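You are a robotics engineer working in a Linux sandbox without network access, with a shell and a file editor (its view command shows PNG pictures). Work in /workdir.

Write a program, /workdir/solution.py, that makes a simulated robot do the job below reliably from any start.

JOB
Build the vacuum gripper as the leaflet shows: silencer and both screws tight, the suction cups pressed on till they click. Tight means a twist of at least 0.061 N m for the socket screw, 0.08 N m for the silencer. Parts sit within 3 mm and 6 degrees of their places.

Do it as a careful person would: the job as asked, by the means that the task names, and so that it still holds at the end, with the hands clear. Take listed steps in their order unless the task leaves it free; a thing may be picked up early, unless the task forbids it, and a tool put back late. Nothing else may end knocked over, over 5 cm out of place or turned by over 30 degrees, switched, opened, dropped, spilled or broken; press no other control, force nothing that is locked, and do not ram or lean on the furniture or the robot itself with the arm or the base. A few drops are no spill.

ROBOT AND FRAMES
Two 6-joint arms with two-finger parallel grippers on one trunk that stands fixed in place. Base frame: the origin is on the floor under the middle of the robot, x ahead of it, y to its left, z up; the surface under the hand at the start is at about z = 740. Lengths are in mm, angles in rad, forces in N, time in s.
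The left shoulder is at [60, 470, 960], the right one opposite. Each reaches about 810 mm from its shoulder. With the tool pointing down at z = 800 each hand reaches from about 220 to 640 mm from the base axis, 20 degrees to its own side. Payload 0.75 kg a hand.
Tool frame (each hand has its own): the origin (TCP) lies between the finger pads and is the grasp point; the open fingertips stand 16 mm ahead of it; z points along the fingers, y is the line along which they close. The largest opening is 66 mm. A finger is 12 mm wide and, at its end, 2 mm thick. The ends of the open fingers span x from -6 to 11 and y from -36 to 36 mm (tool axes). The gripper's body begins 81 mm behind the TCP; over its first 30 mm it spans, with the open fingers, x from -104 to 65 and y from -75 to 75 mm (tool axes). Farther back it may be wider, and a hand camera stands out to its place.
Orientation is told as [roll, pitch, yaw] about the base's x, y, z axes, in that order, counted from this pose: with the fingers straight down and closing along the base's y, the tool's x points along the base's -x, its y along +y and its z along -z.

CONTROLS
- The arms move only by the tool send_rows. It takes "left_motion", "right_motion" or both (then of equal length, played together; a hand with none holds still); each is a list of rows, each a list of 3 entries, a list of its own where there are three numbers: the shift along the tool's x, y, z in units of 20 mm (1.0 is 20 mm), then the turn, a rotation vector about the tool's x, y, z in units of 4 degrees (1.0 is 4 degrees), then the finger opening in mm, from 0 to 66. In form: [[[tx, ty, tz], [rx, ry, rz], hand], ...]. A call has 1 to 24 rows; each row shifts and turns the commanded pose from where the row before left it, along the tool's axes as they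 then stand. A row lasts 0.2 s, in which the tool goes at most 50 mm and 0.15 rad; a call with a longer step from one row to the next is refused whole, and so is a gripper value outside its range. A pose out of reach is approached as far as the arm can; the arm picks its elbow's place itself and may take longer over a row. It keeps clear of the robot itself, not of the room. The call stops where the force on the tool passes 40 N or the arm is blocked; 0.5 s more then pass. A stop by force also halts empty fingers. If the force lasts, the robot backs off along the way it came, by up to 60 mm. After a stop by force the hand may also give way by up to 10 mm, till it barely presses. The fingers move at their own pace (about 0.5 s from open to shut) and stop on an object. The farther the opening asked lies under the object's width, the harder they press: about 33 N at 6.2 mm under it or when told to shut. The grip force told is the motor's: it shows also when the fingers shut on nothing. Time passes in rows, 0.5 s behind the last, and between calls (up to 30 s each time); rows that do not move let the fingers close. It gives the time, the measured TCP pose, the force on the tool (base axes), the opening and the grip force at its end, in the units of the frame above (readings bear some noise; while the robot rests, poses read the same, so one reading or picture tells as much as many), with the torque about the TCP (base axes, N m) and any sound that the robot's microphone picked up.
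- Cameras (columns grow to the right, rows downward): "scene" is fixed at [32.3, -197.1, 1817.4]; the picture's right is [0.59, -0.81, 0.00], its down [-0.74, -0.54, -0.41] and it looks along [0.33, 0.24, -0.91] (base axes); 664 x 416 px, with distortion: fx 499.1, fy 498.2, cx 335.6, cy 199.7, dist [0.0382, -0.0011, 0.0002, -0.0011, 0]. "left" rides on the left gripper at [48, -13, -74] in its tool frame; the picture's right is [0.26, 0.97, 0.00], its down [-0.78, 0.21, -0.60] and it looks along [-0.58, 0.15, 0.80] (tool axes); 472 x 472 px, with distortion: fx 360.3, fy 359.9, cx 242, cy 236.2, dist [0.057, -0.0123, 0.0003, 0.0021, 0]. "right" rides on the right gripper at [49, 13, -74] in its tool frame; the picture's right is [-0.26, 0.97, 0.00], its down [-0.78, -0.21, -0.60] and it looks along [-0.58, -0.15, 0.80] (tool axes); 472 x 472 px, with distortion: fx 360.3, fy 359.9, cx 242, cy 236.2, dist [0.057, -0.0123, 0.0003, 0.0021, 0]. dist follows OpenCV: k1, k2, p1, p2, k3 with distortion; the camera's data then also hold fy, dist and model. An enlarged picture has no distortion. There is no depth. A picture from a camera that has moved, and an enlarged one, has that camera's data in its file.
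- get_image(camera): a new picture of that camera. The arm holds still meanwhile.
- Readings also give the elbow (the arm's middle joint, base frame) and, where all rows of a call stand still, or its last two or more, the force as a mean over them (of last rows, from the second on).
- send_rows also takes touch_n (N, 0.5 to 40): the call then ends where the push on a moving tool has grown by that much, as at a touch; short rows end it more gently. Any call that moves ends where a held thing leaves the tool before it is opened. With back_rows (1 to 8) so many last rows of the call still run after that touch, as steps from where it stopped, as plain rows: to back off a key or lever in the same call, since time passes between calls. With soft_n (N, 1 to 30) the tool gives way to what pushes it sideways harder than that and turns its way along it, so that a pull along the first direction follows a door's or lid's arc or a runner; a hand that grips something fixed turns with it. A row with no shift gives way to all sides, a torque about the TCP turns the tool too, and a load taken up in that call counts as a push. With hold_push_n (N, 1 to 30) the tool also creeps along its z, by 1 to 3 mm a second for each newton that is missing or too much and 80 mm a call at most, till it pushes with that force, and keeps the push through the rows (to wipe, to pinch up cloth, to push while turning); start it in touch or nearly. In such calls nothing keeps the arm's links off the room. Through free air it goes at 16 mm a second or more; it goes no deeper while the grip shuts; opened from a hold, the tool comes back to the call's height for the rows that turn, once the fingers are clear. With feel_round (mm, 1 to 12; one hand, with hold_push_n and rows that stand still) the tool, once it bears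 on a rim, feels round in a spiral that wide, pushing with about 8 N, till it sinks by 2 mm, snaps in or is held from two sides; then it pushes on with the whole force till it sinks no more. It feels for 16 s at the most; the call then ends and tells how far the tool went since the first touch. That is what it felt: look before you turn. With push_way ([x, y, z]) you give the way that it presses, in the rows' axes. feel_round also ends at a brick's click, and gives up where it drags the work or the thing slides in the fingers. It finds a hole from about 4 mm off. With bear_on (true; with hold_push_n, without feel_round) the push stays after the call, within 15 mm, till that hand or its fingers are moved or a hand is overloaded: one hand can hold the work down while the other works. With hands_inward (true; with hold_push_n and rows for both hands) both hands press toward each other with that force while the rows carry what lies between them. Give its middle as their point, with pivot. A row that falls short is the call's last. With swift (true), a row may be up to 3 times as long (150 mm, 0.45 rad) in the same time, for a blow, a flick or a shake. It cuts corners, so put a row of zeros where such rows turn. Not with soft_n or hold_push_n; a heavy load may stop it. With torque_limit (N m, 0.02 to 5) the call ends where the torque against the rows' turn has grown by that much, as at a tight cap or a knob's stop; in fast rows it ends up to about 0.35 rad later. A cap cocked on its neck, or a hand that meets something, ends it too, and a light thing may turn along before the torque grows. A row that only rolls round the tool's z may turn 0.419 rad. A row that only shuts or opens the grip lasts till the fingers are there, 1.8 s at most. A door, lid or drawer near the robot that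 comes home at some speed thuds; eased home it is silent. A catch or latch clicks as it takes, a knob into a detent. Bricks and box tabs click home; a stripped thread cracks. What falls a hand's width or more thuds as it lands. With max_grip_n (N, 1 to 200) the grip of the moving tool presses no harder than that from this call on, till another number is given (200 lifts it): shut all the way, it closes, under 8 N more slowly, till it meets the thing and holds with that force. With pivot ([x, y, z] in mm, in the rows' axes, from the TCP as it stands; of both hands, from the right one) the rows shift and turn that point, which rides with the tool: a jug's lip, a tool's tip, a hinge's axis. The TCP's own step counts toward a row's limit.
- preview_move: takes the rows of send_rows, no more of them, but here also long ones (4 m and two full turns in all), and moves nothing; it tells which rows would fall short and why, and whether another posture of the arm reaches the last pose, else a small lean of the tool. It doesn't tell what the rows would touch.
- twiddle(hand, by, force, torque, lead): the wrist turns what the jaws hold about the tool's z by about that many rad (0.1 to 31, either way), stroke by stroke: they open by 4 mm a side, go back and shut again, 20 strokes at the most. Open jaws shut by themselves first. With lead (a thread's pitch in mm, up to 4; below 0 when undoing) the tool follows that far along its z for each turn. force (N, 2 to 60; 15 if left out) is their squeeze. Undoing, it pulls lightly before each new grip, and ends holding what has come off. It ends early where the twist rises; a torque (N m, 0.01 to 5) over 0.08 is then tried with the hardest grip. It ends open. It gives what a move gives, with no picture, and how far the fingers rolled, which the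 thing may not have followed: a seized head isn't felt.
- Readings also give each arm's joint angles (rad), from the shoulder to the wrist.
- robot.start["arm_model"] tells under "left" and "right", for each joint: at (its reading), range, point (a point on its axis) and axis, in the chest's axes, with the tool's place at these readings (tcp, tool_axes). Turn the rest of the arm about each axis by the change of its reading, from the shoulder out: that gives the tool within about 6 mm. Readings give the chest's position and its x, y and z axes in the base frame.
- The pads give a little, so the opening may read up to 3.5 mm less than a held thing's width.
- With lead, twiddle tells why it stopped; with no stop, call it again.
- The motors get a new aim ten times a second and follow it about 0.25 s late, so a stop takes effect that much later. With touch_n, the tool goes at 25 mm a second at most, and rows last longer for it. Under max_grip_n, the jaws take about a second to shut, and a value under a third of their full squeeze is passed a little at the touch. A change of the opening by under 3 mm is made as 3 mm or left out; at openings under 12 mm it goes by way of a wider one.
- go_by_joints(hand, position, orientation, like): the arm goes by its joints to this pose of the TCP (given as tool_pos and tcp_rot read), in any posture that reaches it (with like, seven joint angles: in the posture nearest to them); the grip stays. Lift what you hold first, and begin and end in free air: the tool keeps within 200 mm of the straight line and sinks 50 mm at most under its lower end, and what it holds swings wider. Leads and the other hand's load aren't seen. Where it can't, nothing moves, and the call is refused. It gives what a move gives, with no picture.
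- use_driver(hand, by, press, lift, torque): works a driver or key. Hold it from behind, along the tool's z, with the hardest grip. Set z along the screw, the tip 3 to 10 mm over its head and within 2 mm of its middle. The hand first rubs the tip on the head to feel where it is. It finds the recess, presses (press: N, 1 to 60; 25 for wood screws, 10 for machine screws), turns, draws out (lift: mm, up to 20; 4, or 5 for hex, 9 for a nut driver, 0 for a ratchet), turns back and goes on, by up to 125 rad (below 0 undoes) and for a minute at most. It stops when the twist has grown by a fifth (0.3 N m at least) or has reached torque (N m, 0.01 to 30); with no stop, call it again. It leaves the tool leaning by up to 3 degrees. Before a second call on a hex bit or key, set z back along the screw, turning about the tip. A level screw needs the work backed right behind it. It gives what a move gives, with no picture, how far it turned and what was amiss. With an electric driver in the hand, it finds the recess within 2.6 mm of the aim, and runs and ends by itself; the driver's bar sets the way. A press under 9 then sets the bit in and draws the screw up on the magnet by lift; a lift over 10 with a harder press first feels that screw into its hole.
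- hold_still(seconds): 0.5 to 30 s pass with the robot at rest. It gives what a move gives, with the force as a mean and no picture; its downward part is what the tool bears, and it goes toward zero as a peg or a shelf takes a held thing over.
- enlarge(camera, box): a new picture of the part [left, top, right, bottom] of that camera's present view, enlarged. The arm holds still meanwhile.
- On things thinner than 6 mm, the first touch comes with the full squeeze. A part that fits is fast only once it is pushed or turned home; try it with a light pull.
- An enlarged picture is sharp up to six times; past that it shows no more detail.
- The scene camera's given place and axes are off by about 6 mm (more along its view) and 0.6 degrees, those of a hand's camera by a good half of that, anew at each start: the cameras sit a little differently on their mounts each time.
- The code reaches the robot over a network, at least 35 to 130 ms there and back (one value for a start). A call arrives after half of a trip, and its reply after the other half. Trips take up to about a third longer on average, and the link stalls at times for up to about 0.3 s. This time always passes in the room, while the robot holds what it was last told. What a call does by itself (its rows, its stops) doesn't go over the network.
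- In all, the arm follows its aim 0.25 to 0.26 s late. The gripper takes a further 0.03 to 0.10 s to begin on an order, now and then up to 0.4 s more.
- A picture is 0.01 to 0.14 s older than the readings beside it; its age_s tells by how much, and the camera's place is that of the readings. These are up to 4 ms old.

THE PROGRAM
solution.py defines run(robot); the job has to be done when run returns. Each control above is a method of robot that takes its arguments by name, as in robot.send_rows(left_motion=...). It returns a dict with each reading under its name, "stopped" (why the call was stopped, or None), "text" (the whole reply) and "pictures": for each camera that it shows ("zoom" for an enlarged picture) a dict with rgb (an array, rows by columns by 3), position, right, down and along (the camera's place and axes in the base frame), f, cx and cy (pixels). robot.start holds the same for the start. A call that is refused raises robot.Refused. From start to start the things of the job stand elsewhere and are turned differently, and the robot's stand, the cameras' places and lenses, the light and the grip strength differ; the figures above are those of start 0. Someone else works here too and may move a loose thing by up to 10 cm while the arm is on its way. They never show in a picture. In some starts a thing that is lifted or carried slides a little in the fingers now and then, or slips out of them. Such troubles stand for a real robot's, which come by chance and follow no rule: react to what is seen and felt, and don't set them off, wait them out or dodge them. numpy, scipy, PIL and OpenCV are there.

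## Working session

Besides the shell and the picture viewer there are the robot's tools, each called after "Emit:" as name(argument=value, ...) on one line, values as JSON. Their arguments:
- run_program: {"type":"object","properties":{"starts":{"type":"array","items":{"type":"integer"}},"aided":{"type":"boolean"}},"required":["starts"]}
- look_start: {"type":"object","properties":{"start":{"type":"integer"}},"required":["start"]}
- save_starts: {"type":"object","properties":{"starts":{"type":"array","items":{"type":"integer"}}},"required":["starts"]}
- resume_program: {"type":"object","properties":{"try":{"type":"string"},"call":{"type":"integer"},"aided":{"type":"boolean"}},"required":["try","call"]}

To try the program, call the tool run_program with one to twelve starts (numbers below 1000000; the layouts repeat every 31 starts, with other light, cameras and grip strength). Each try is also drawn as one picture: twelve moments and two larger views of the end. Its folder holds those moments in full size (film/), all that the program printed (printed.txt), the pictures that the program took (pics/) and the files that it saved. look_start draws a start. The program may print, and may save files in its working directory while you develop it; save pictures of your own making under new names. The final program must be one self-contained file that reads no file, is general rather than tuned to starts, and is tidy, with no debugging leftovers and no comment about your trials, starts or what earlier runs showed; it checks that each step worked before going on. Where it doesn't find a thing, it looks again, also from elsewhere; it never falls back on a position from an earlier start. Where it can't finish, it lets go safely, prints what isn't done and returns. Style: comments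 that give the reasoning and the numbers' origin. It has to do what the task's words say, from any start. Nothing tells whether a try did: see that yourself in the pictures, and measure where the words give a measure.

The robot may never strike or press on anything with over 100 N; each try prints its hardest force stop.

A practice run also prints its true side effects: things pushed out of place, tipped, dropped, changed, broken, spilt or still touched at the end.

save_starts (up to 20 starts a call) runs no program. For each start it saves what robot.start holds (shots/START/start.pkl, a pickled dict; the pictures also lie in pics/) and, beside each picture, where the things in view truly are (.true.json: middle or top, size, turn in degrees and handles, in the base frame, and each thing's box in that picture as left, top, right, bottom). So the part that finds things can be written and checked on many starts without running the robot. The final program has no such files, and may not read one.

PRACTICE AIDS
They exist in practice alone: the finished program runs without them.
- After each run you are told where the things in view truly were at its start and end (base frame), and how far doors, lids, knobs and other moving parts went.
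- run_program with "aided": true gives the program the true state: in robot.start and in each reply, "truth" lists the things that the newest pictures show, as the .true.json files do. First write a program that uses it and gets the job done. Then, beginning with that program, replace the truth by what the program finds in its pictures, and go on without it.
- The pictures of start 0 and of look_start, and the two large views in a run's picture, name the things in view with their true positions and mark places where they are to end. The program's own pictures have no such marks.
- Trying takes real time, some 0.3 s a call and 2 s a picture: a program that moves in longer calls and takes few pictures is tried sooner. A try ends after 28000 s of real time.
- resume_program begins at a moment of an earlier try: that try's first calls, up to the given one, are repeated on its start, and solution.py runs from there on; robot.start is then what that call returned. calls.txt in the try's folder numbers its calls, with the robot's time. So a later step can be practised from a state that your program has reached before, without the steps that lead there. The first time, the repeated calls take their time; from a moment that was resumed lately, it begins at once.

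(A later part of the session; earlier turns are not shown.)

```bash
cd /workdir && cat runs/024_start0/log.txt | tail -30; ls runs/024_start0; wc -l src/*.py dev/*.py
```

```text
[0 0s v0] Traceback (most recent call last):
  File "solution.py", line 1903, in run
    else: _run(robot)
          ~~~~^^^^^^^
  File "solution.py", line 1805, in run
    job.get_bearings()
    ~~~~~~~~~~~~~~~~^^
  File "solution.py", line 1729, in get_bearings
    self.arms[1].swing([parked("right")], rest=0)
    ~~~~~~~~~~~~~~~~~~^^^^^^^^^^^^^^^^^^^^^^^^^^^
  File "solution.py", line 313, in swing
    for share in eased(rows[-1])]
                 ~~~~~^^^^^^^^^^
  File "solution.py", line 381, in eased
    steps = np.array([0.5] * (rows > 0.85) + [1.0] * int(np.ceil(max(rows - 1.35, 0))) + [0.6, 0.25])
                     ~~~~~~^~~~~~~~~~~~~~~
TypeError: can't multiply sequence by non-int of type 'numpy.bool'

[0 0s v0] END
film
film.png
log.txt
pics
printed.txt
solution.py
   171 src/10_base.py
   218 src/20_arm.py
   218 src/30_vision.py
   112 src/35_body.py
   191 src/40_parts.py
   211 src/45_bench.py
    96 src/50_survey.py
   196 src/60_plan.py
   299 src/70_handle.py
    96 src/80_job.py
    14 dev/anfric.py
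    18 dev/anstiff.py
    11 dev/build.py
    35 dev/fitbody.py
    48 dev/fitfinger.py
    34 dev/fitfinger2.py
    35 dev/fitkin.py
    48 dev/fitkin2.py
    32 dev/fitprof.py
    14 dev/gshape.py
    86 dev/hooks.py
    33 dev/kin.py
    19 dev/layouts.py
    34 dev/lib0.py
    12 dev/m.py
     9 dev/mont.py
    30 dev/off.py
    20 dev/plot.py
     8 dev/sub.py
    16 dev/sv.py
     9 dev/tab.py
    16 dev/tmap.py
    17 dev/tplan.py
    46 dev/vis.py
    10 dev/x_cal.py
    22 dev/x_fric.py
    12 dev/x_full.py
    24 dev/x_prof.py
    66 dev/xlib.py
  2586 total
```

```bash
cd /workdir && cat src/10_base.py src/20_arm.py
```

```text
"""Builds the vacuum gripper of the leaflet: silencer, four stems, keeper, two screws, four cups.

Poses are 4 x 4 matrices in the base frame; lengths are in mm and angles in rad.
"""
import functools
import itertools

import cv2
import numpy as np
from scipy import ndimage
from scipy.optimize import least_squares, linear_sum_assignment
from scipy.spatial.transform import Rotation

# ---------------------------------------------------------------------------------------------
# Geometry
# ---------------------------------------------------------------------------------------------

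UP = np.array([0.0, 0.0, 1.0])
TOOL_DOWN = np.diag([-1.0, 1.0, -1.0])  # the tool's axes at roll = pitch = yaw = 0


class Trouble(Exception):
    """A step did not work; whoever catches it looks again, tries anew or gives up."""


def frame(turn=None, place=(0, 0, 0)):
    pose = np.eye(4)
    if turn is not None:
        pose[:3, :3] = turn
    pose[:3, 3] = place
    return pose


def inverse(pose):
    return frame(pose[:3, :3].T, -pose[:3, :3].T @ pose[:3, 3])


def apply(pose, points):
    return np.asarray(points, float) @ pose[:3, :3].T + pose[:3, 3]


def shifted(pose, by):
    return frame(pose[:3, :3], pose[:3, 3] + by)


def raised(pose, height):
    return shifted(pose, UP * height)


def turn_by(vector):
    return cv2.Rodrigues(np.asarray(vector, float))[0]


def turn_vector(turn):
    return Rotation.from_matrix(turn).as_rotvec()


def nudged(pose, step):
    """The pose after a small shift (step[:3]) and turn (step[3:]) in its own axes."""
    return pose @ frame(turn_by(step[3:]), step[:3])


def about_y(angle):
    c, s = np.cos(angle), np.sin(angle)
    return np.array([[c, 0, s], [0, 1.0, 0], [-s, 0, c]])


def about_z(angle):
    c, s = np.cos(angle), np.sin(angle)
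    return np.array([[c, -s, 0], [s, c, 0], [0, 0, 1.0]])


def length(vector):
    return float(np.linalg.norm(vector))


def unit(vectors):
    vectors = np.asarray(vectors, float)
    return vectors / np.maximum(np.linalg.norm(vectors, axis=-1, keepdims=True), 1e-9)


def angle_between(a, b):
    return float(np.arccos(np.clip(unit(a) @ unit(b), -1, 1)))


def bearing(vector):
    return float(np.arctan2(vector[1], vector[0]))


def wrapped(angle):
    return (angle + np.pi) % (2 * np.pi) - np.pi


def turn_onto(a, b):
    """The shortest turn that takes direction a to direction b."""
    return turn_by(unit(np.cross(a, b)) * angle_between(a, b))


def between(a, b, share):
    """The pose that share of the way along the straight line from pose a to pose b."""
    turn = a[:3, :3] @ turn_by(share * turn_vector(a[:3, :3].T @ b[:3, :3]))
    return frame(turn, a[:3, 3] + share * (b[:3, 3] - a[:3, 3]))


def tool_turn(heading, tilt):
    """Tool axes with a level closing line and the fingers leaning by tilt toward heading."""
    return about_z(heading) @ about_y(-tilt) @ TOOL_DOWN


# ---------------------------------------------------------------------------------------------
# Arm kinematics. The lengths and ranges are those of robot.start["arm_model"]; its third joint
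# has no range and is left out.
# ---------------------------------------------------------------------------------------------

SIDE = {"left": 1.0, "right": -1.0}
UPPER_ARM, ELBOW_CRANK, FOREARM, HAND = 305.85, 0.196, 300.0, 199.7
# The ranges less a margin for the readings' errors. The wrist stays bent to one side, since its
# two roll joints would flip over on the way to the other.
JOINT_LOW = np.array([-2.9, -1.7, 0.15, -2.85, 0.25, -2.85])
JOINT_HIGH = np.array([2.9, 1.195, 3.0, 2.85, 2.05, 2.85])


def shoulder(hand):
    return np.array([60.0, 470.0 * SIDE[hand], 960.0])


def chain(hand, q):
    """The tool's pose, and a point on and the direction of each joint's axis."""
    mirror = -SIDE[hand]
    waist = about_z(mirror * q[0])
    start = shoulder(hand)
    elbow = start + waist @ about_y(q[1] + ELBOW_CRANK)[:, 2] * UPPER_ARM
    forearm = waist @ about_y(q[1] + q[2]) @ about_z(mirror * q[3])
    wrist = elbow + forearm[:, 2] * FOREARM
    tool = forearm @ about_y(q[4]) @ about_z(mirror * q[5])
    points = np.array([start, start, elbow, wrist, wrist, wrist])
    axes = np.array([mirror * UP, waist[:, 1], waist[:, 1], mirror * forearm[:, 2],
                     forearm[:, 1], mirror * tool[:, 2]])
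    return frame(tool, wrist + tool[:, 2] * HAND), points, axes


def forward(hand, q):
    return chain(hand, q)[0]


def levers(hand, q):
    """How far the TCP goes for each rad of each joint (3 x 6)."""
    pose, points, axes = chain(hand, q)
    return np.cross(axes, pose[:3, 3] - points).T


def stretch(hand, pose):
    """The distance from the shoulder to the wrist."""
    return length(pose[:3, 3] - pose[:3, 2] * HAND - shoulder(hand))


def backward(hand, pose):
    """The elbow-up joint angles for a tool pose; one out of reach gives the stretched arm."""
    mirror = -SIDE[hand]
    wrist = pose[:3, 3] - pose[:3, 2] * HAND - shoulder(hand)
    span = min(length(wrist), UPPER_ARM + FOREARM - 0.5)
    slope = np.arctan2(length(wrist[:2]), wrist[2])
    upper = slope - np.arccos((UPPER_ARM**2 + span**2 - FOREARM**2) / (2 * UPPER_ARM * span))
    fore = slope + np.arccos((FOREARM**2 + span**2 - UPPER_ARM**2) / (2 * FOREARM * span))
    rest = (about_z(bearing(wrist)) @ about_y(fore)).T @ pose[:3, :3]
    return np.array([mirror * bearing(wrist), upper - ELBOW_CRANK, fore - upper + ELBOW_CRANK,
                     mirror * np.arctan2(rest[1, 2], rest[0, 2]),
                     np.arccos(np.clip(rest[2, 2], -1, 1)),
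                     mirror * np.arctan2(rest[2, 1], -rest[2, 0])])


# ---------------------------------------------------------------------------------------------
# One arm: where it truly is, and how to move it in spite of its friction
# ---------------------------------------------------------------------------------------------

OPEN = 66.0
ROW_MM, ROW_RAD, ROLL_RAD, ROWS_PER_CALL = 48.0, 0.145, 0.41, 24  # inside the limits of send_rows
STIFFNESS = np.array([43, 265, 227, 78, 80, 10.4]) * 1000  # of the joints, in N mm / rad


class Stopped(Trouble):
    """A move was ended early: by a force, a blocked arm, or a part leaving the fingers."""


class Arm:
    def __init__(self, robot, hand):
        self.robot, self.hand = robot, hand
        self.reply = robot.start
        self.other = self           # the other arm, which shares each reply
        self.held = None            # the part in the fingers, with its pose in the tool's axes
        self.offsets = np.zeros(6)  # true joint angles minus their readings
        self.aim = forward(hand, self.reading + self.lead(self.reading, np.zeros(6)))
        self.way = np.zeros(6)      # the direction in which each joint was last driven
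        self.grip = OPEN
        self.sounds = ""            # what has been heard during this arm's moves
        self.white_balance = np.ones(3, np.float32)
        read = frame(Rotation.from_euler("xyz", self.read("tcp_rot")).as_matrix() @ TOOL_DOWN,
                     self.read("tool_pos"))
        self.given_mount = inverse(read) @ given_pose(robot.start["pictures"][hand])
        self.mount = self.given_mount  # the camera's true pose in the tool's axes

    def read(self, name):
        return np.array(self.reply[f"{self.hand}_{name}"], float)

    @property
    def reading(self):
        """The joint readings. They come in steps of 1.5 mrad; the TCP's reading refines them."""
        q = np.delete(self.read("joint angles"), 2)
        miss = self.read("tool_pos") - forward(self.hand, q)[:3, 3]
        return q + np.linalg.pinv(levers(self.hand, q)) @ miss

    @property
    def joints(self):
        return self.reading + self.offsets

    @property
    def pose(self):
        return forward(self.hand, self.joints)

    @property
    def opening(self):
        return float(self.read("grip_width"))

    def lead(self, q, way):
        """How far each joint's command must lie ahead of the joint to drive it that way.

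        A joint stays put until its spring beats its friction, and gravity bends the spring.
        At the shoulder both grow with the arm's overhang.
        """
        overhang = UPPER_ARM * np.sin(q[1] + ELBOW_CRANK)
        slack = np.array([3.0, 13.5 + 0.032 * overhang, 7.0, 2.0, 3.0, 3.0])
        sag = np.array([0.0, -0.07 * overhang, 3.0, 0.0, -15.0, 0.0])
        return (sag + slack * way) / 1000

    def call(self, control, **arguments):
        try:
            self.reply = self.other.reply = getattr(self.robot, control)(**arguments)
        except self.robot.Refused as refusal:
            raise Trouble(f"{control} was refused: {refusal}") from refusal
        self.sounds += str(self.reply.get("heard") or "")
        return self.reply

    def row(self, start, end):
        step = inverse(start) @ end
        return [(step[:3, 3] / 20).tolist(), (np.degrees(turn_vector(step[:3, :3])) / 4).tolist(),
                float(self.grip)]

    def send(self, aims, **options):
        """Command the given poses, a row for each, or more where the step is too long."""
        rows = []
        for aim in aims:
            step = inverse(self.aim) @ aim
            parts = int(max(length(step[:3, 3]) / ROW_MM,
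                            length(turn_vector(step[:3, :3])) / ROW_RAD)) + 1
            poses = [between(self.aim, aim, i / parts) for i in range(parts + 1)]
            rows += [self.row(a, b) for a, b in zip(poses, poses[1:])]
            self.aim = aim
        self.play(rows, **options)

    def play(self, rows, **options):
        for first in range(0, len(rows), ROWS_PER_CALL):
            motion = {f"{self.hand}_motion": rows[first:first + ROWS_PER_CALL]}
            if self.call("send_rows", **motion, **options)["stopped"]:
                self.aim, self.way = forward(self.hand, self.reading), np.zeros(6)
                raise Stopped(self.reply["stopped"])
        trace_send(self)  #DEV

    def anchor(self, moved=True):
        """Work out the command anew from the readings of the joints that have just moved.

        Rows are steps from a commanded pose that the robot does not tell, so it is inferred.
        """
        q = self.reading
        command = np.where(moved, q + self.lead(q, self.way), backward(self.hand, self.aim))
        self.aim = forward(self.hand, command)

    def follow(self, path, rest=0, free=True, **options):
        """Drive the joints through true angles, a row for each, with the friction made good.

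        free says that the tool ends in the open, where any lag is due to friction alone.
        """
        start = last = self.reading
        aims = []
        for index, q in enumerate(np.array(path) - self.offsets):
            way = np.where(abs(q - last) > 3e-4, np.sign(q - last), self.way)
            if index == 0 and (way[1:3] != self.way[1:3]).any():
                # Take up the big joints' slack first, or the small ones would set off alone.
                aims.append(forward(self.hand, last + self.lead(last, way)))
            aims.append(forward(self.hand, q + self.lead(q, way)))
            self.way, last = way, q
        self.send(aims + aims[-1:] * rest, **options)
        if free:
            self.anchor(abs(self.reading - start) > 2e-3)

    def line(self, target, pace=25.0, rest=1, start=None, **options):
        """Go straight to a true pose, by at most pace mm a row."""
        start = self.pose if start is None else start
        step = inverse(start) @ target
        rows = max(length(step[:3, 3]) / pace, length(turn_vector(step[:3, :3])) / 0.12)
        path = [backward(self.hand, between(start, target, share)) for share in eased(rows)]
        self.follow(path, rest, **options)

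    def swing(self, *legs, rest=1):
        """Go by the joints through lists of true poses, slowing down at the end of each list."""
        path = [self.joints]
        for leg in legs:
            angles = joint_path(self.hand, path[-1], leg)
            poses = [forward(self.hand, q) for q in angles]
            steps = [inverse(a) @ b for a, b in zip(poses[:1] + poses, poses)]
            rows = np.cumsum([max(length(step[:3, 3]) / 44, length(turn_vector(step[:3, :3])) / 0.135)
                              for step in steps])
            path += [[np.interp(share * rows[-1], rows, joint) for joint in angles.T]
                     for share in eased(rows[-1])]
        self.follow(path[1:], rest)

    def settle(self, target, within=0.6, tries=4):
        """Close what is left of the distance to a true pose, by the readings."""
        for _ in range(tries):
            if length(target[:3, 3] - self.pose[:3, 3]) < within:
                return
            self.line(frame(self.pose[:3, :3], target[:3, 3]))

    def press(self, pose, force, rows=3, rest=1, **options):
        """Hold a true pose against something, and bear down on it with a force (up, if below 0).

        Each joint is commanded as far past its place as its share of the force bends it. A command
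        that merely lay deeper would also push sideways, most of all with a leaning hand.
        """
        q = backward(self.hand, pose)
        self.way = np.sign(np.round(backward(self.hand, raised(pose, -np.sign(force))) - q, 4))
        bend = -force * levers(self.hand, q)[2] / STIFFNESS
        start, q = backward(self.hand, self.aim), q - self.offsets
        end = q + self.lead(q, self.way) + bend
        aims = [forward(self.hand, start + (end - start) * (i + 1) / rows) for i in range(rows)]
        self.send(aims + aims[-1:] * rest, **options)

        self.grip = opening
        self.send([self.aim])

    def roll(self, *strokes):
        """For each (opening, angle), set the fingers and then turn the last joint alone.

        Returns the torque against a tightening turn at the end, in N m.
        """
        rows = []
        for opening, angle in strokes:
            steps = int(np.ceil(abs(angle) / ROLL_RAD))
            turns = [0.0] * (opening != self.grip) + [angle / max(steps, 1)] * steps
            self.grip = opening
            rows += [self.row(frame(), frame(about_z(turn))) for turn in turns]
            self.aim = self.aim @ frame(about_z(angle))
        self.play(rows)
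        return -float(self.read("ft_torque") @ self.pose[:3, 2])

    def look(self, point=None, radius=None):
        """A picture, enlarged to a ball around a point if one is given."""
        lens = self.robot.start["pictures"][self.hand]
        height, width = lens["rgb"].shape[:2]
        box = np.array([0, 0, width, height])
        if point is not None:
            x, y, depth = apply(inverse(self.pose @ self.mount), point)
            half = np.clip(lens["f"] * radius / depth, width / 12, min(width, height) / 2)
            middle = np.array([lens["cx"], lens["cy"]]) + lens["f"] * np.array([x, y]) / depth
            middle = np.clip(middle, half, np.array([width, height]) - half)
            box = np.r_[middle - half, middle + half]
        reply = self.robot.enlarge(camera=self.hand, box=[int(round(v)) for v in box])
        return View(reply["pictures"]["zoom"], self)


def joint_path(hand, start, poses):
    """Joint angles that go evenly from pose to pose. Such a path never leaves the arm's reach."""
    stops = [start] + [backward(hand, pose) for pose in poses]
    return np.concatenate([np.linspace(a, b, 9) for a, b in zip(stops, stops[1:])])


def eased(rows):
    """Shares of a way that takes that many full rows, with a gentle start and end."""
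    if rows < 0.25:
        return [1.0]
    steps = np.array([0.5] * (rows > 0.85) + [1.0] * int(np.ceil(max(rows - 1.35, 0))) + [0.6, 0.25])
    return np.cumsum(steps) / steps.sum()


def given_pose(picture):
    axes = np.array([picture["right"], picture["down"], picture["along"]]).T
    return frame(Rotation.from_matrix(axes).as_matrix(), picture["position"])
```

```bash
cd /workdir && cat src/30_vision.py src/35_body.py
```

```text
# ---------------------------------------------------------------------------------------------
# Pictures, and fitting known shapes to their edges
# ---------------------------------------------------------------------------------------------

TIP = 16.0          # the fingertips stand this far ahead of the TCP
TIP_X = (-1.7, 8.3)  # a fingertip's edge; its middle lies beside the tool's axis
FLARE = 0.376       # a finger widens by this much to each side for each mm from its tip
SPLAY = 0.105       # and its inner face falls back by this much


def finger_corners(opening, side):
    """The corners of a hull around one finger, in the tool's axes."""
    corners = []
    for z, spread, inner, outer in ((TIP, 0, 0, 1), (-42, 22, 5, 24), (-53, 27, 5, 25),
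                                    (-60, 25, 5, 25), (-74, 17, 6, 25)):
        corners += [(x, side * (opening / 2 + y), z)
                    for x in (TIP_X[0] - spread, TIP_X[1] + spread) for y in (inner, outer)]
    return np.array(corners)


class View:
    """An undistorted picture from a hand, with the readings that place its camera."""

    def __init__(self, picture, arm):
        self.arm, self.reading, self.opening = arm, arm.reading, arm.opening
        self.raw = picture["rgb"]
        self.f, self.centre = picture["f"], np.array([picture["cx"], picture["cy"]])
        self.size = np.array(self.raw.shape[1::-1])
        fingers = [self.pixels(apply(inverse(arm.mount), finger_corners(self.opening, side)))
                   for side in (1, -1)]
        self.fingers = self.filled(fingers)
        trace_view(self)  #DEV

    @property
    def tool(self):
        return forward(self.arm.hand, self.reading + self.arm.offsets)

    @property
    def camera(self):
        return self.tool @ self.arm.mount

    def colours(self, blur=0.8):
        """The red, green and blue planes without the camera's colour cast."""
        rgb = cv2.GaussianBlur(self.raw.astype(np.float32), (0, 0), blur)
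        return np.moveaxis(rgb * self.arm.white_balance, 2, 0)

    def masks(self):
        """Which pixels have the colour of which material. Ratios of the planes ignore the shade."""
        red, green, blue = self.colours() + 1
        r, b = np.log(red / green), np.log(blue / green)
        masks = {"mat": (abs(r + 0.27) < 0.1) & (abs(b + 0.17) < 0.1),
                 "wood": (abs(r - 0.09) < 0.1) & (abs(b + 0.38) < 0.15),
                 "white": (abs(r + 0.04) < 0.1) & (abs(b + 0.11) < 0.09) & (green > 55),
                 "grey": (abs(r + 0.06) < 0.1) & (abs(b) < 0.1),
                 "brass": (abs(r - 0.17) < 0.28) & (b < -0.62),
                 "orange": (r > 0.55) & (r + b < -0.05),
                 "red": (r > 0.5) & (r + b > 0.1),
                 "blue": (r < -0.2) & (b > 0.15)}
        lit = (red + green > 45) & ~self.fingers
        return {name: mask & lit for name, mask in masks.items()}

    def pixels(self, in_camera):
        return self.centre + self.f * in_camera[..., :2] / np.maximum(in_camera[..., 2:], 1.0)

    def project(self, points):
        return self.pixels(apply(inverse(self.camera), points))

    def on_level(self, pixels, z):
        """Where the rays through these pixels meet the height z."""
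        camera = self.camera
        slopes = (np.asarray(pixels, float) - self.centre) / self.f
        rays = np.concatenate([slopes, np.ones_like(slopes[..., :1])], -1) @ camera[:3, :3].T
        return camera[:3, 3] + rays * (z - camera[2, 3]) / np.minimum(rays[..., 2:], -1e-3)

    def filled(self, hulls):
        """A mask of the convex hulls of some sets of pixels."""
        mask = np.zeros(self.raw.shape[:2], np.uint8)
        for pixels in hulls:
            hull = cv2.convexHull(np.round(np.clip(pixels, -4000, 4000) * 8).astype(np.int32))
            cv2.fillConvexPoly(mask, hull, 1, shift=3)
        return mask > 0

    def at(self, plane, pixels):
        column, row = np.moveaxis(np.clip(np.round(pixels), 0, self.size - 1).astype(int), -1, 0)
        return plane[row, column]

    def shows(self, pixels, hidden=None):
        inside = ((pixels > 2) & (pixels < self.size - 3)).all(-1)
        return inside & ~self.at(self.fingers if hidden is None else hidden, pixels)


def grown(mask, by):
    size = 2 * int(round(by)) + 1
    disc = cv2.getStructuringElement(cv2.MORPH_ELLIPSE, (size, size))
    return cv2.dilate(mask.astype(np.uint8), disc) > 0


# An outline is an array of samples along a thing's edges. Each holds a point, the edge's direction
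# there, and the direction in which the thing's colour ends.

def straight_edge(a, b, outward, count):
    a, b = np.array(a, float), np.array(b, float)
    return np.array([[a + (b - a) * (i + 0.5) / count, unit(b - a), outward] for i in range(count)])


def round_edge(middle, radius, count, hole=False):
    angles = np.arange(count) * 2 * np.pi / count
    out = np.c_[np.cos(angles), np.sin(angles), np.zeros(count)]
    return np.stack([np.array(middle) + radius * out, np.cross(UP, out), -out if hole else out], 1)


def outline_in(view, outline, to_camera):
    """An outline's pixels, and its outward normals in the picture."""
    points = outline[:, 0]
    pixels, along, outward = (view.pixels(apply(to_camera, points + 0.1 * step))
                              for step in (0, outline[:, 1], outline[:, 2]))
    normals = unit((along - pixels)[:, ::-1] * [1, -1])
    return pixels, normals * np.sign((normals * (outward - pixels)).sum(1, keepdims=True))


def steepest_fall(plane, pixels, normals, reach):
    """For each pixel, where within reach along its normal the plane falls most, and how steeply."""
    steps = np.arange(-reach - 1, reach + 1.01, 0.5)
    spots = pixels[:, None] + steps[:, None] * normals[:, None]
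    values = ndimage.map_coordinates(plane, [spots[..., 1], spots[..., 0]], order=1, mode="nearest")
    fall = values[:, :-2] - values[:, 2:]
    best = np.clip(fall.argmax(1), 1, fall.shape[1] - 2)
    before, peak, after = (fall[np.arange(len(fall)), best + i] for i in (-1, 0, 1))
    # A parabola through the three samples at the peak places the edge between samples.
    offset = steps[best + 1] + 0.25 * (before - after) / np.minimum(before - 2 * peak + after, -1e-6)
    is_peak = (peak >= before) & (peak >= after)
    return pixels + np.where(is_peak, offset, 0)[:, None] * normals, peak * is_peak


class Fit:
    """The parameters that best lay a thing's outlines on the edges in one or more pictures.

    sights(x) lists for each picture (view, plane, hidden, the thing's pose in the camera's axes);
    the plane is brighter on the thing than beside it. outline(pose) gives the edges seen at that
    pose. spread says how far from 0 each parameter is likely to be. The edges are sought within
    each of the reaches (mm at the thing) in turn.
    """

    def __init__(self, sights, outline, spread, reaches, start=None, faintest=3.0):
        spread = np.array(spread, float)
        self.x = np.zeros(len(spread)) if start is None else np.array(start, float)
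        for reach in reaches:
            found, expected = [], 0
            for view, plane, hidden, pose in sights(self.x):
                edges = outline(pose)
                pixels, normals = outline_in(view, edges, pose)
                in_pixels = max(reach * view.f / length(apply(pose, edges[:, 0].mean(0))), 1.5)
                spots, fall = steepest_fall(plane, pixels, normals, round(2 * in_pixels) / 2)
                shown = view.shows(pixels, hidden)
                good = shown & view.shows(spots, hidden) & (fall > faintest)
                found.append((edges[good, 0], spots[good], normals[good] / (in_pixels / 3)))
                expected += shown.sum()
            weights = 1.0
            for _ in range(4):
                misses = self.misses(sights, found, self.x)
                weights = 1 / (1 + misses**2)  # edges of other things soon count for nothing
                slopes = np.array([self.misses(sights, found, self.x + step) - misses
                                   for step in np.diag(spread) * 1e-4]).T * 1e4
                normal = slopes.T * weights @ slopes + np.eye(len(spread))
                self.x -= spread * np.linalg.solve(normal, slopes.T * weights @ misses + self.x / spread)
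        self.count = int((weights > 0.4).sum())
        self.share = self.count / max(expected, 1)
        self.covariance = np.linalg.inv(normal) * np.outer(spread, spread)
        trace_fit(self, sights, outline)  #DEV

    @staticmethod
    def misses(sights, found, x):
        return np.concatenate([((view.pixels(apply(pose, points)) - spots) * normals).sum(1)
                               for (view, _, _, pose), (points, spots, normals)
                               in zip(sights(x), found)])


def best_shift(view, plane, hidden, outline, to_camera, reach, cap):
    """The pose shifted across the line of sight to where the outline meets the most contrast."""
    pixels, normals = outline_in(view, outline, to_camera)
    mm_per_pixel = apply(to_camera, outline[:, 0].mean(0))[2] / view.f
    steps = np.linspace(-reach, reach, 33) / mm_per_pixel
    shifts = np.stack(np.meshgrid(steps, steps), -1).reshape(-1, 1, 2)
    gap = max(steps[1] - steps[0], 1.5) * normals
    inner, outer = pixels + shifts - gap, pixels + shifts + gap
    contrast = np.clip(view.at(plane, inner) - view.at(plane, outer), -cap, cap)
    score = (contrast * (view.shows(inner, hidden) & view.shows(outer, hidden))).sum(1)
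    return shifted(to_camera, np.r_[shifts[score.argmax(), 0] * mm_per_pixel, 0])


def fingertips_in_camera(views):
    """Where the point between the fingertips lies in the camera's axes.

    The views must be whole pictures with open fingers. In the brightest of them, pixel by pixel,
    only the fingers are still dark.
    """
    view = views[0]
    plane = -np.clip(np.max([v.colours().mean(0) for v in views], 0), 45, 130)
    edges = []
    for side in (1, -1):
        y = view.opening / 2 - 0.1

        def flank(x, y, x_slope, y_slope, outward):
            ends = [(x + x_slope * d, side * (y + y_slope * d), TIP - d) for d in (2, 24)]
            return straight_edge(*ends, outward, 14)

        edges += [straight_edge((TIP_X[0] + 1, side * y, TIP), (TIP_X[1] - 1, side * y, TIP), UP, 8),
                  flank(TIP_X[0], y, -FLARE, SPLAY, (-1, 0, 0)),
                  flank(TIP_X[1], y + 0.9, 0.21, 0.3, (1, 0, 1))]
    edges = np.concatenate(edges)
    nothing = np.zeros_like(view.fingers)
    start = best_shift(view, plane, nothing, edges, inverse(view.arm.given_mount), 10, 25)
    fit = Fit(lambda x: [(view, plane, nothing, shifted(start, x))], lambda _: edges,
              [4, 4, 4], (3, 2, 1, 0.5))
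    return apply(shifted(start, fit.x), (0, 0, TIP)) if fit.share > 0.6 else None


# ---------------------------------------------------------------------------------------------
# The body, and calibrating the arms on it. Its axes: origin in the middle of its top, x toward
# the black ejector, z up. Sizes here and below were measured on the parts.
# ---------------------------------------------------------------------------------------------

TABLE = 740.0
BODY_TOP = TABLE + 61.5
BODY_HALF = (72.0, 52.0)
STEM_HOLES = np.array([(52, 34, 0), (-52, 34, 0), (52, -34, 0), (-52, -34, 0)], float)
SCREW_HOLES = np.array([(24, 0, 3), (-24, 0, 3)], float)  # the tops of the two bosses
PORT = np.array([112.0, 0.0, -10.0])                      # the silencer's thread in the ejector


def rectangle_edges(half_x, half_y, z=0.0, spacing=3.5):
    edges = []
    for s in (1, -1):
        edges += [straight_edge((-half_x, s * half_y, z), (half_x, s * half_y, z), (0, s, 0),
                                int(2 * half_x / spacing)),
                  straight_edge((s * half_x, -half_y, z), (s * half_x, half_y, z), (s, 0, 0),
                                int(2 * half_y / spacing))]
    return edges


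BODY_EDGES = np.concatenate(rectangle_edges(*BODY_HALF)
                            + [round_edge(hole, 6.0, 24, hole=True) for hole in STEM_HOLES]
                            + [round_edge(hole, 2.35, 12, hole=True) for hole in SCREW_HOLES])


def blueness(view):
    red, green, blue = view.colours()
    return blue - (red + green) / 2


def fit_body(view, guess, reaches, spread=(15, 0.1), hidden=None):
    """The fit of the body's top in a picture, and the body's pose in the camera's axes."""
    plane, start = blueness(view), inverse(view.camera) @ guess
    hidden = grown(view.fingers if hidden is None else view.fingers | hidden, 3)
    fit = Fit(lambda x: [(view, plane, hidden, nudged(start, x))], lambda _: BODY_EDGES,
              np.repeat(spread, 3), reaches)
    return fit, nudged(start, fit.x)


def spot_body(view):
    """Find the body with no idea of where it is: a blue top of its size, with its holes."""
    red, green, blue = view.colours(1.2)
    is_blue = (blue > 1.5 * red + 8) & (blue > 1.15 * green)
    count, labels, stats, _ = cv2.connectedComponentsWithStats(is_blue.astype(np.uint8))
    for label in 1 + np.argsort(-stats[1:count, cv2.CC_STAT_AREA])[:2]:
        patch = labels == label
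        top = patch & (blue > 0.72 * np.percentile(blue[patch], 70))  # its sides lie in the shade
        if top.sum() < 2000:
            continue
        spots = view.on_level(np.argwhere(top)[:, ::-1], BODY_TOP)
        middle, sides, degrees = cv2.minAreaRect(spots[:, :2].astype(np.float32))
        if not (115 < max(sides) < 180 and 80 < min(sides) < 135):
            continue
        for quarter in ((0, 1) if sides[0] > sides[1] else (1, 0)):
            guess = frame(about_z(np.radians(degrees + 90 * quarter)), (*middle, BODY_TOP))
            fit, pose = fit_body(view, guess, (9, 9, 6, 4, 2, 1))
            if fit.share > 0.75 and fit.count > 170:
                return fit, pose
    return None


class Calibration:
    """Finds the body's place, and each arm's joint offsets and camera mount, from sightings.

    The readings are off by an angle at each joint that stays the same through a run. Every
    picture of the fixed body tells the camera's true pose, so a few of them give these angles.
    """

    # The likely sizes of the six joint offsets, of the mount's shift and of its turn.
    SPREAD = np.array([0.02, 0.012, 0.012, 0.06, 0.04, 0.06, 3, 3, 3, 0.004, 0.004, 0.004])

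    def __init__(self, arms, body):
        self.arms, self.body = arms, body
        self.x = np.r_[body[:2, 3], bearing(body[:3, 0]), np.zeros(12 * len(arms))]
        self.sightings, self.fingertips = [], {}

    def add(self, view, fit, in_camera):
        # The top looks the same after half a turn.
        if (view.camera @ in_camera)[:3, 0] @ self.body[:3, 0] < 0:
            in_camera = in_camera @ frame(about_z(np.pi))
        # However sharp the edges, lens and arm are only known to about two parts in a thousand.
        floor = np.diag(np.repeat([0.002 * length(in_camera[:3, 3]), 0.002], 3) ** 2)
        weight = np.linalg.cholesky(np.linalg.inv(fit.covariance + floor)).T
        self.sightings.append((view.arm, view.reading, inverse(in_camera), weight))

    def adopt(self, x):
        self.body = frame(about_z(x[2]), (x[0], x[1], BODY_TOP))
        for arm, own in zip(self.arms, x[3:].reshape(-1, 12) * self.SPREAD):
            arm.offsets, arm.mount = own[:6], nudged(arm.given_mount, own[6:])

    def misses(self, x):
        self.adopt(x)
        misses = [x[3:]]
        for arm, reading, camera_in_body, weight in self.sightings:
            camera = forward(arm.hand, reading + arm.offsets) @ arm.mount
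            error = camera_in_body @ inverse(camera) @ self.body
            small_turn = (error[2, 1], error[0, 2], error[1, 0])
            misses.append(weight @ np.r_[error[:3, 3], small_turn])
        for arm, seen in self.fingertips.items():
            misses.append((apply(inverse(arm.mount), (0, 0, TIP)) - seen) / (0.3, 0.3, 0.5))
        return np.concatenate(misses)

    def solve(self):
        self.x = least_squares(self.misses, self.x, loss="soft_l1", f_scale=3.0, x_scale="jac",
                               max_nfev=25, ftol=1e-4).x
        self.adopt(self.x)
        trace_calibration(self)  #DEV
```

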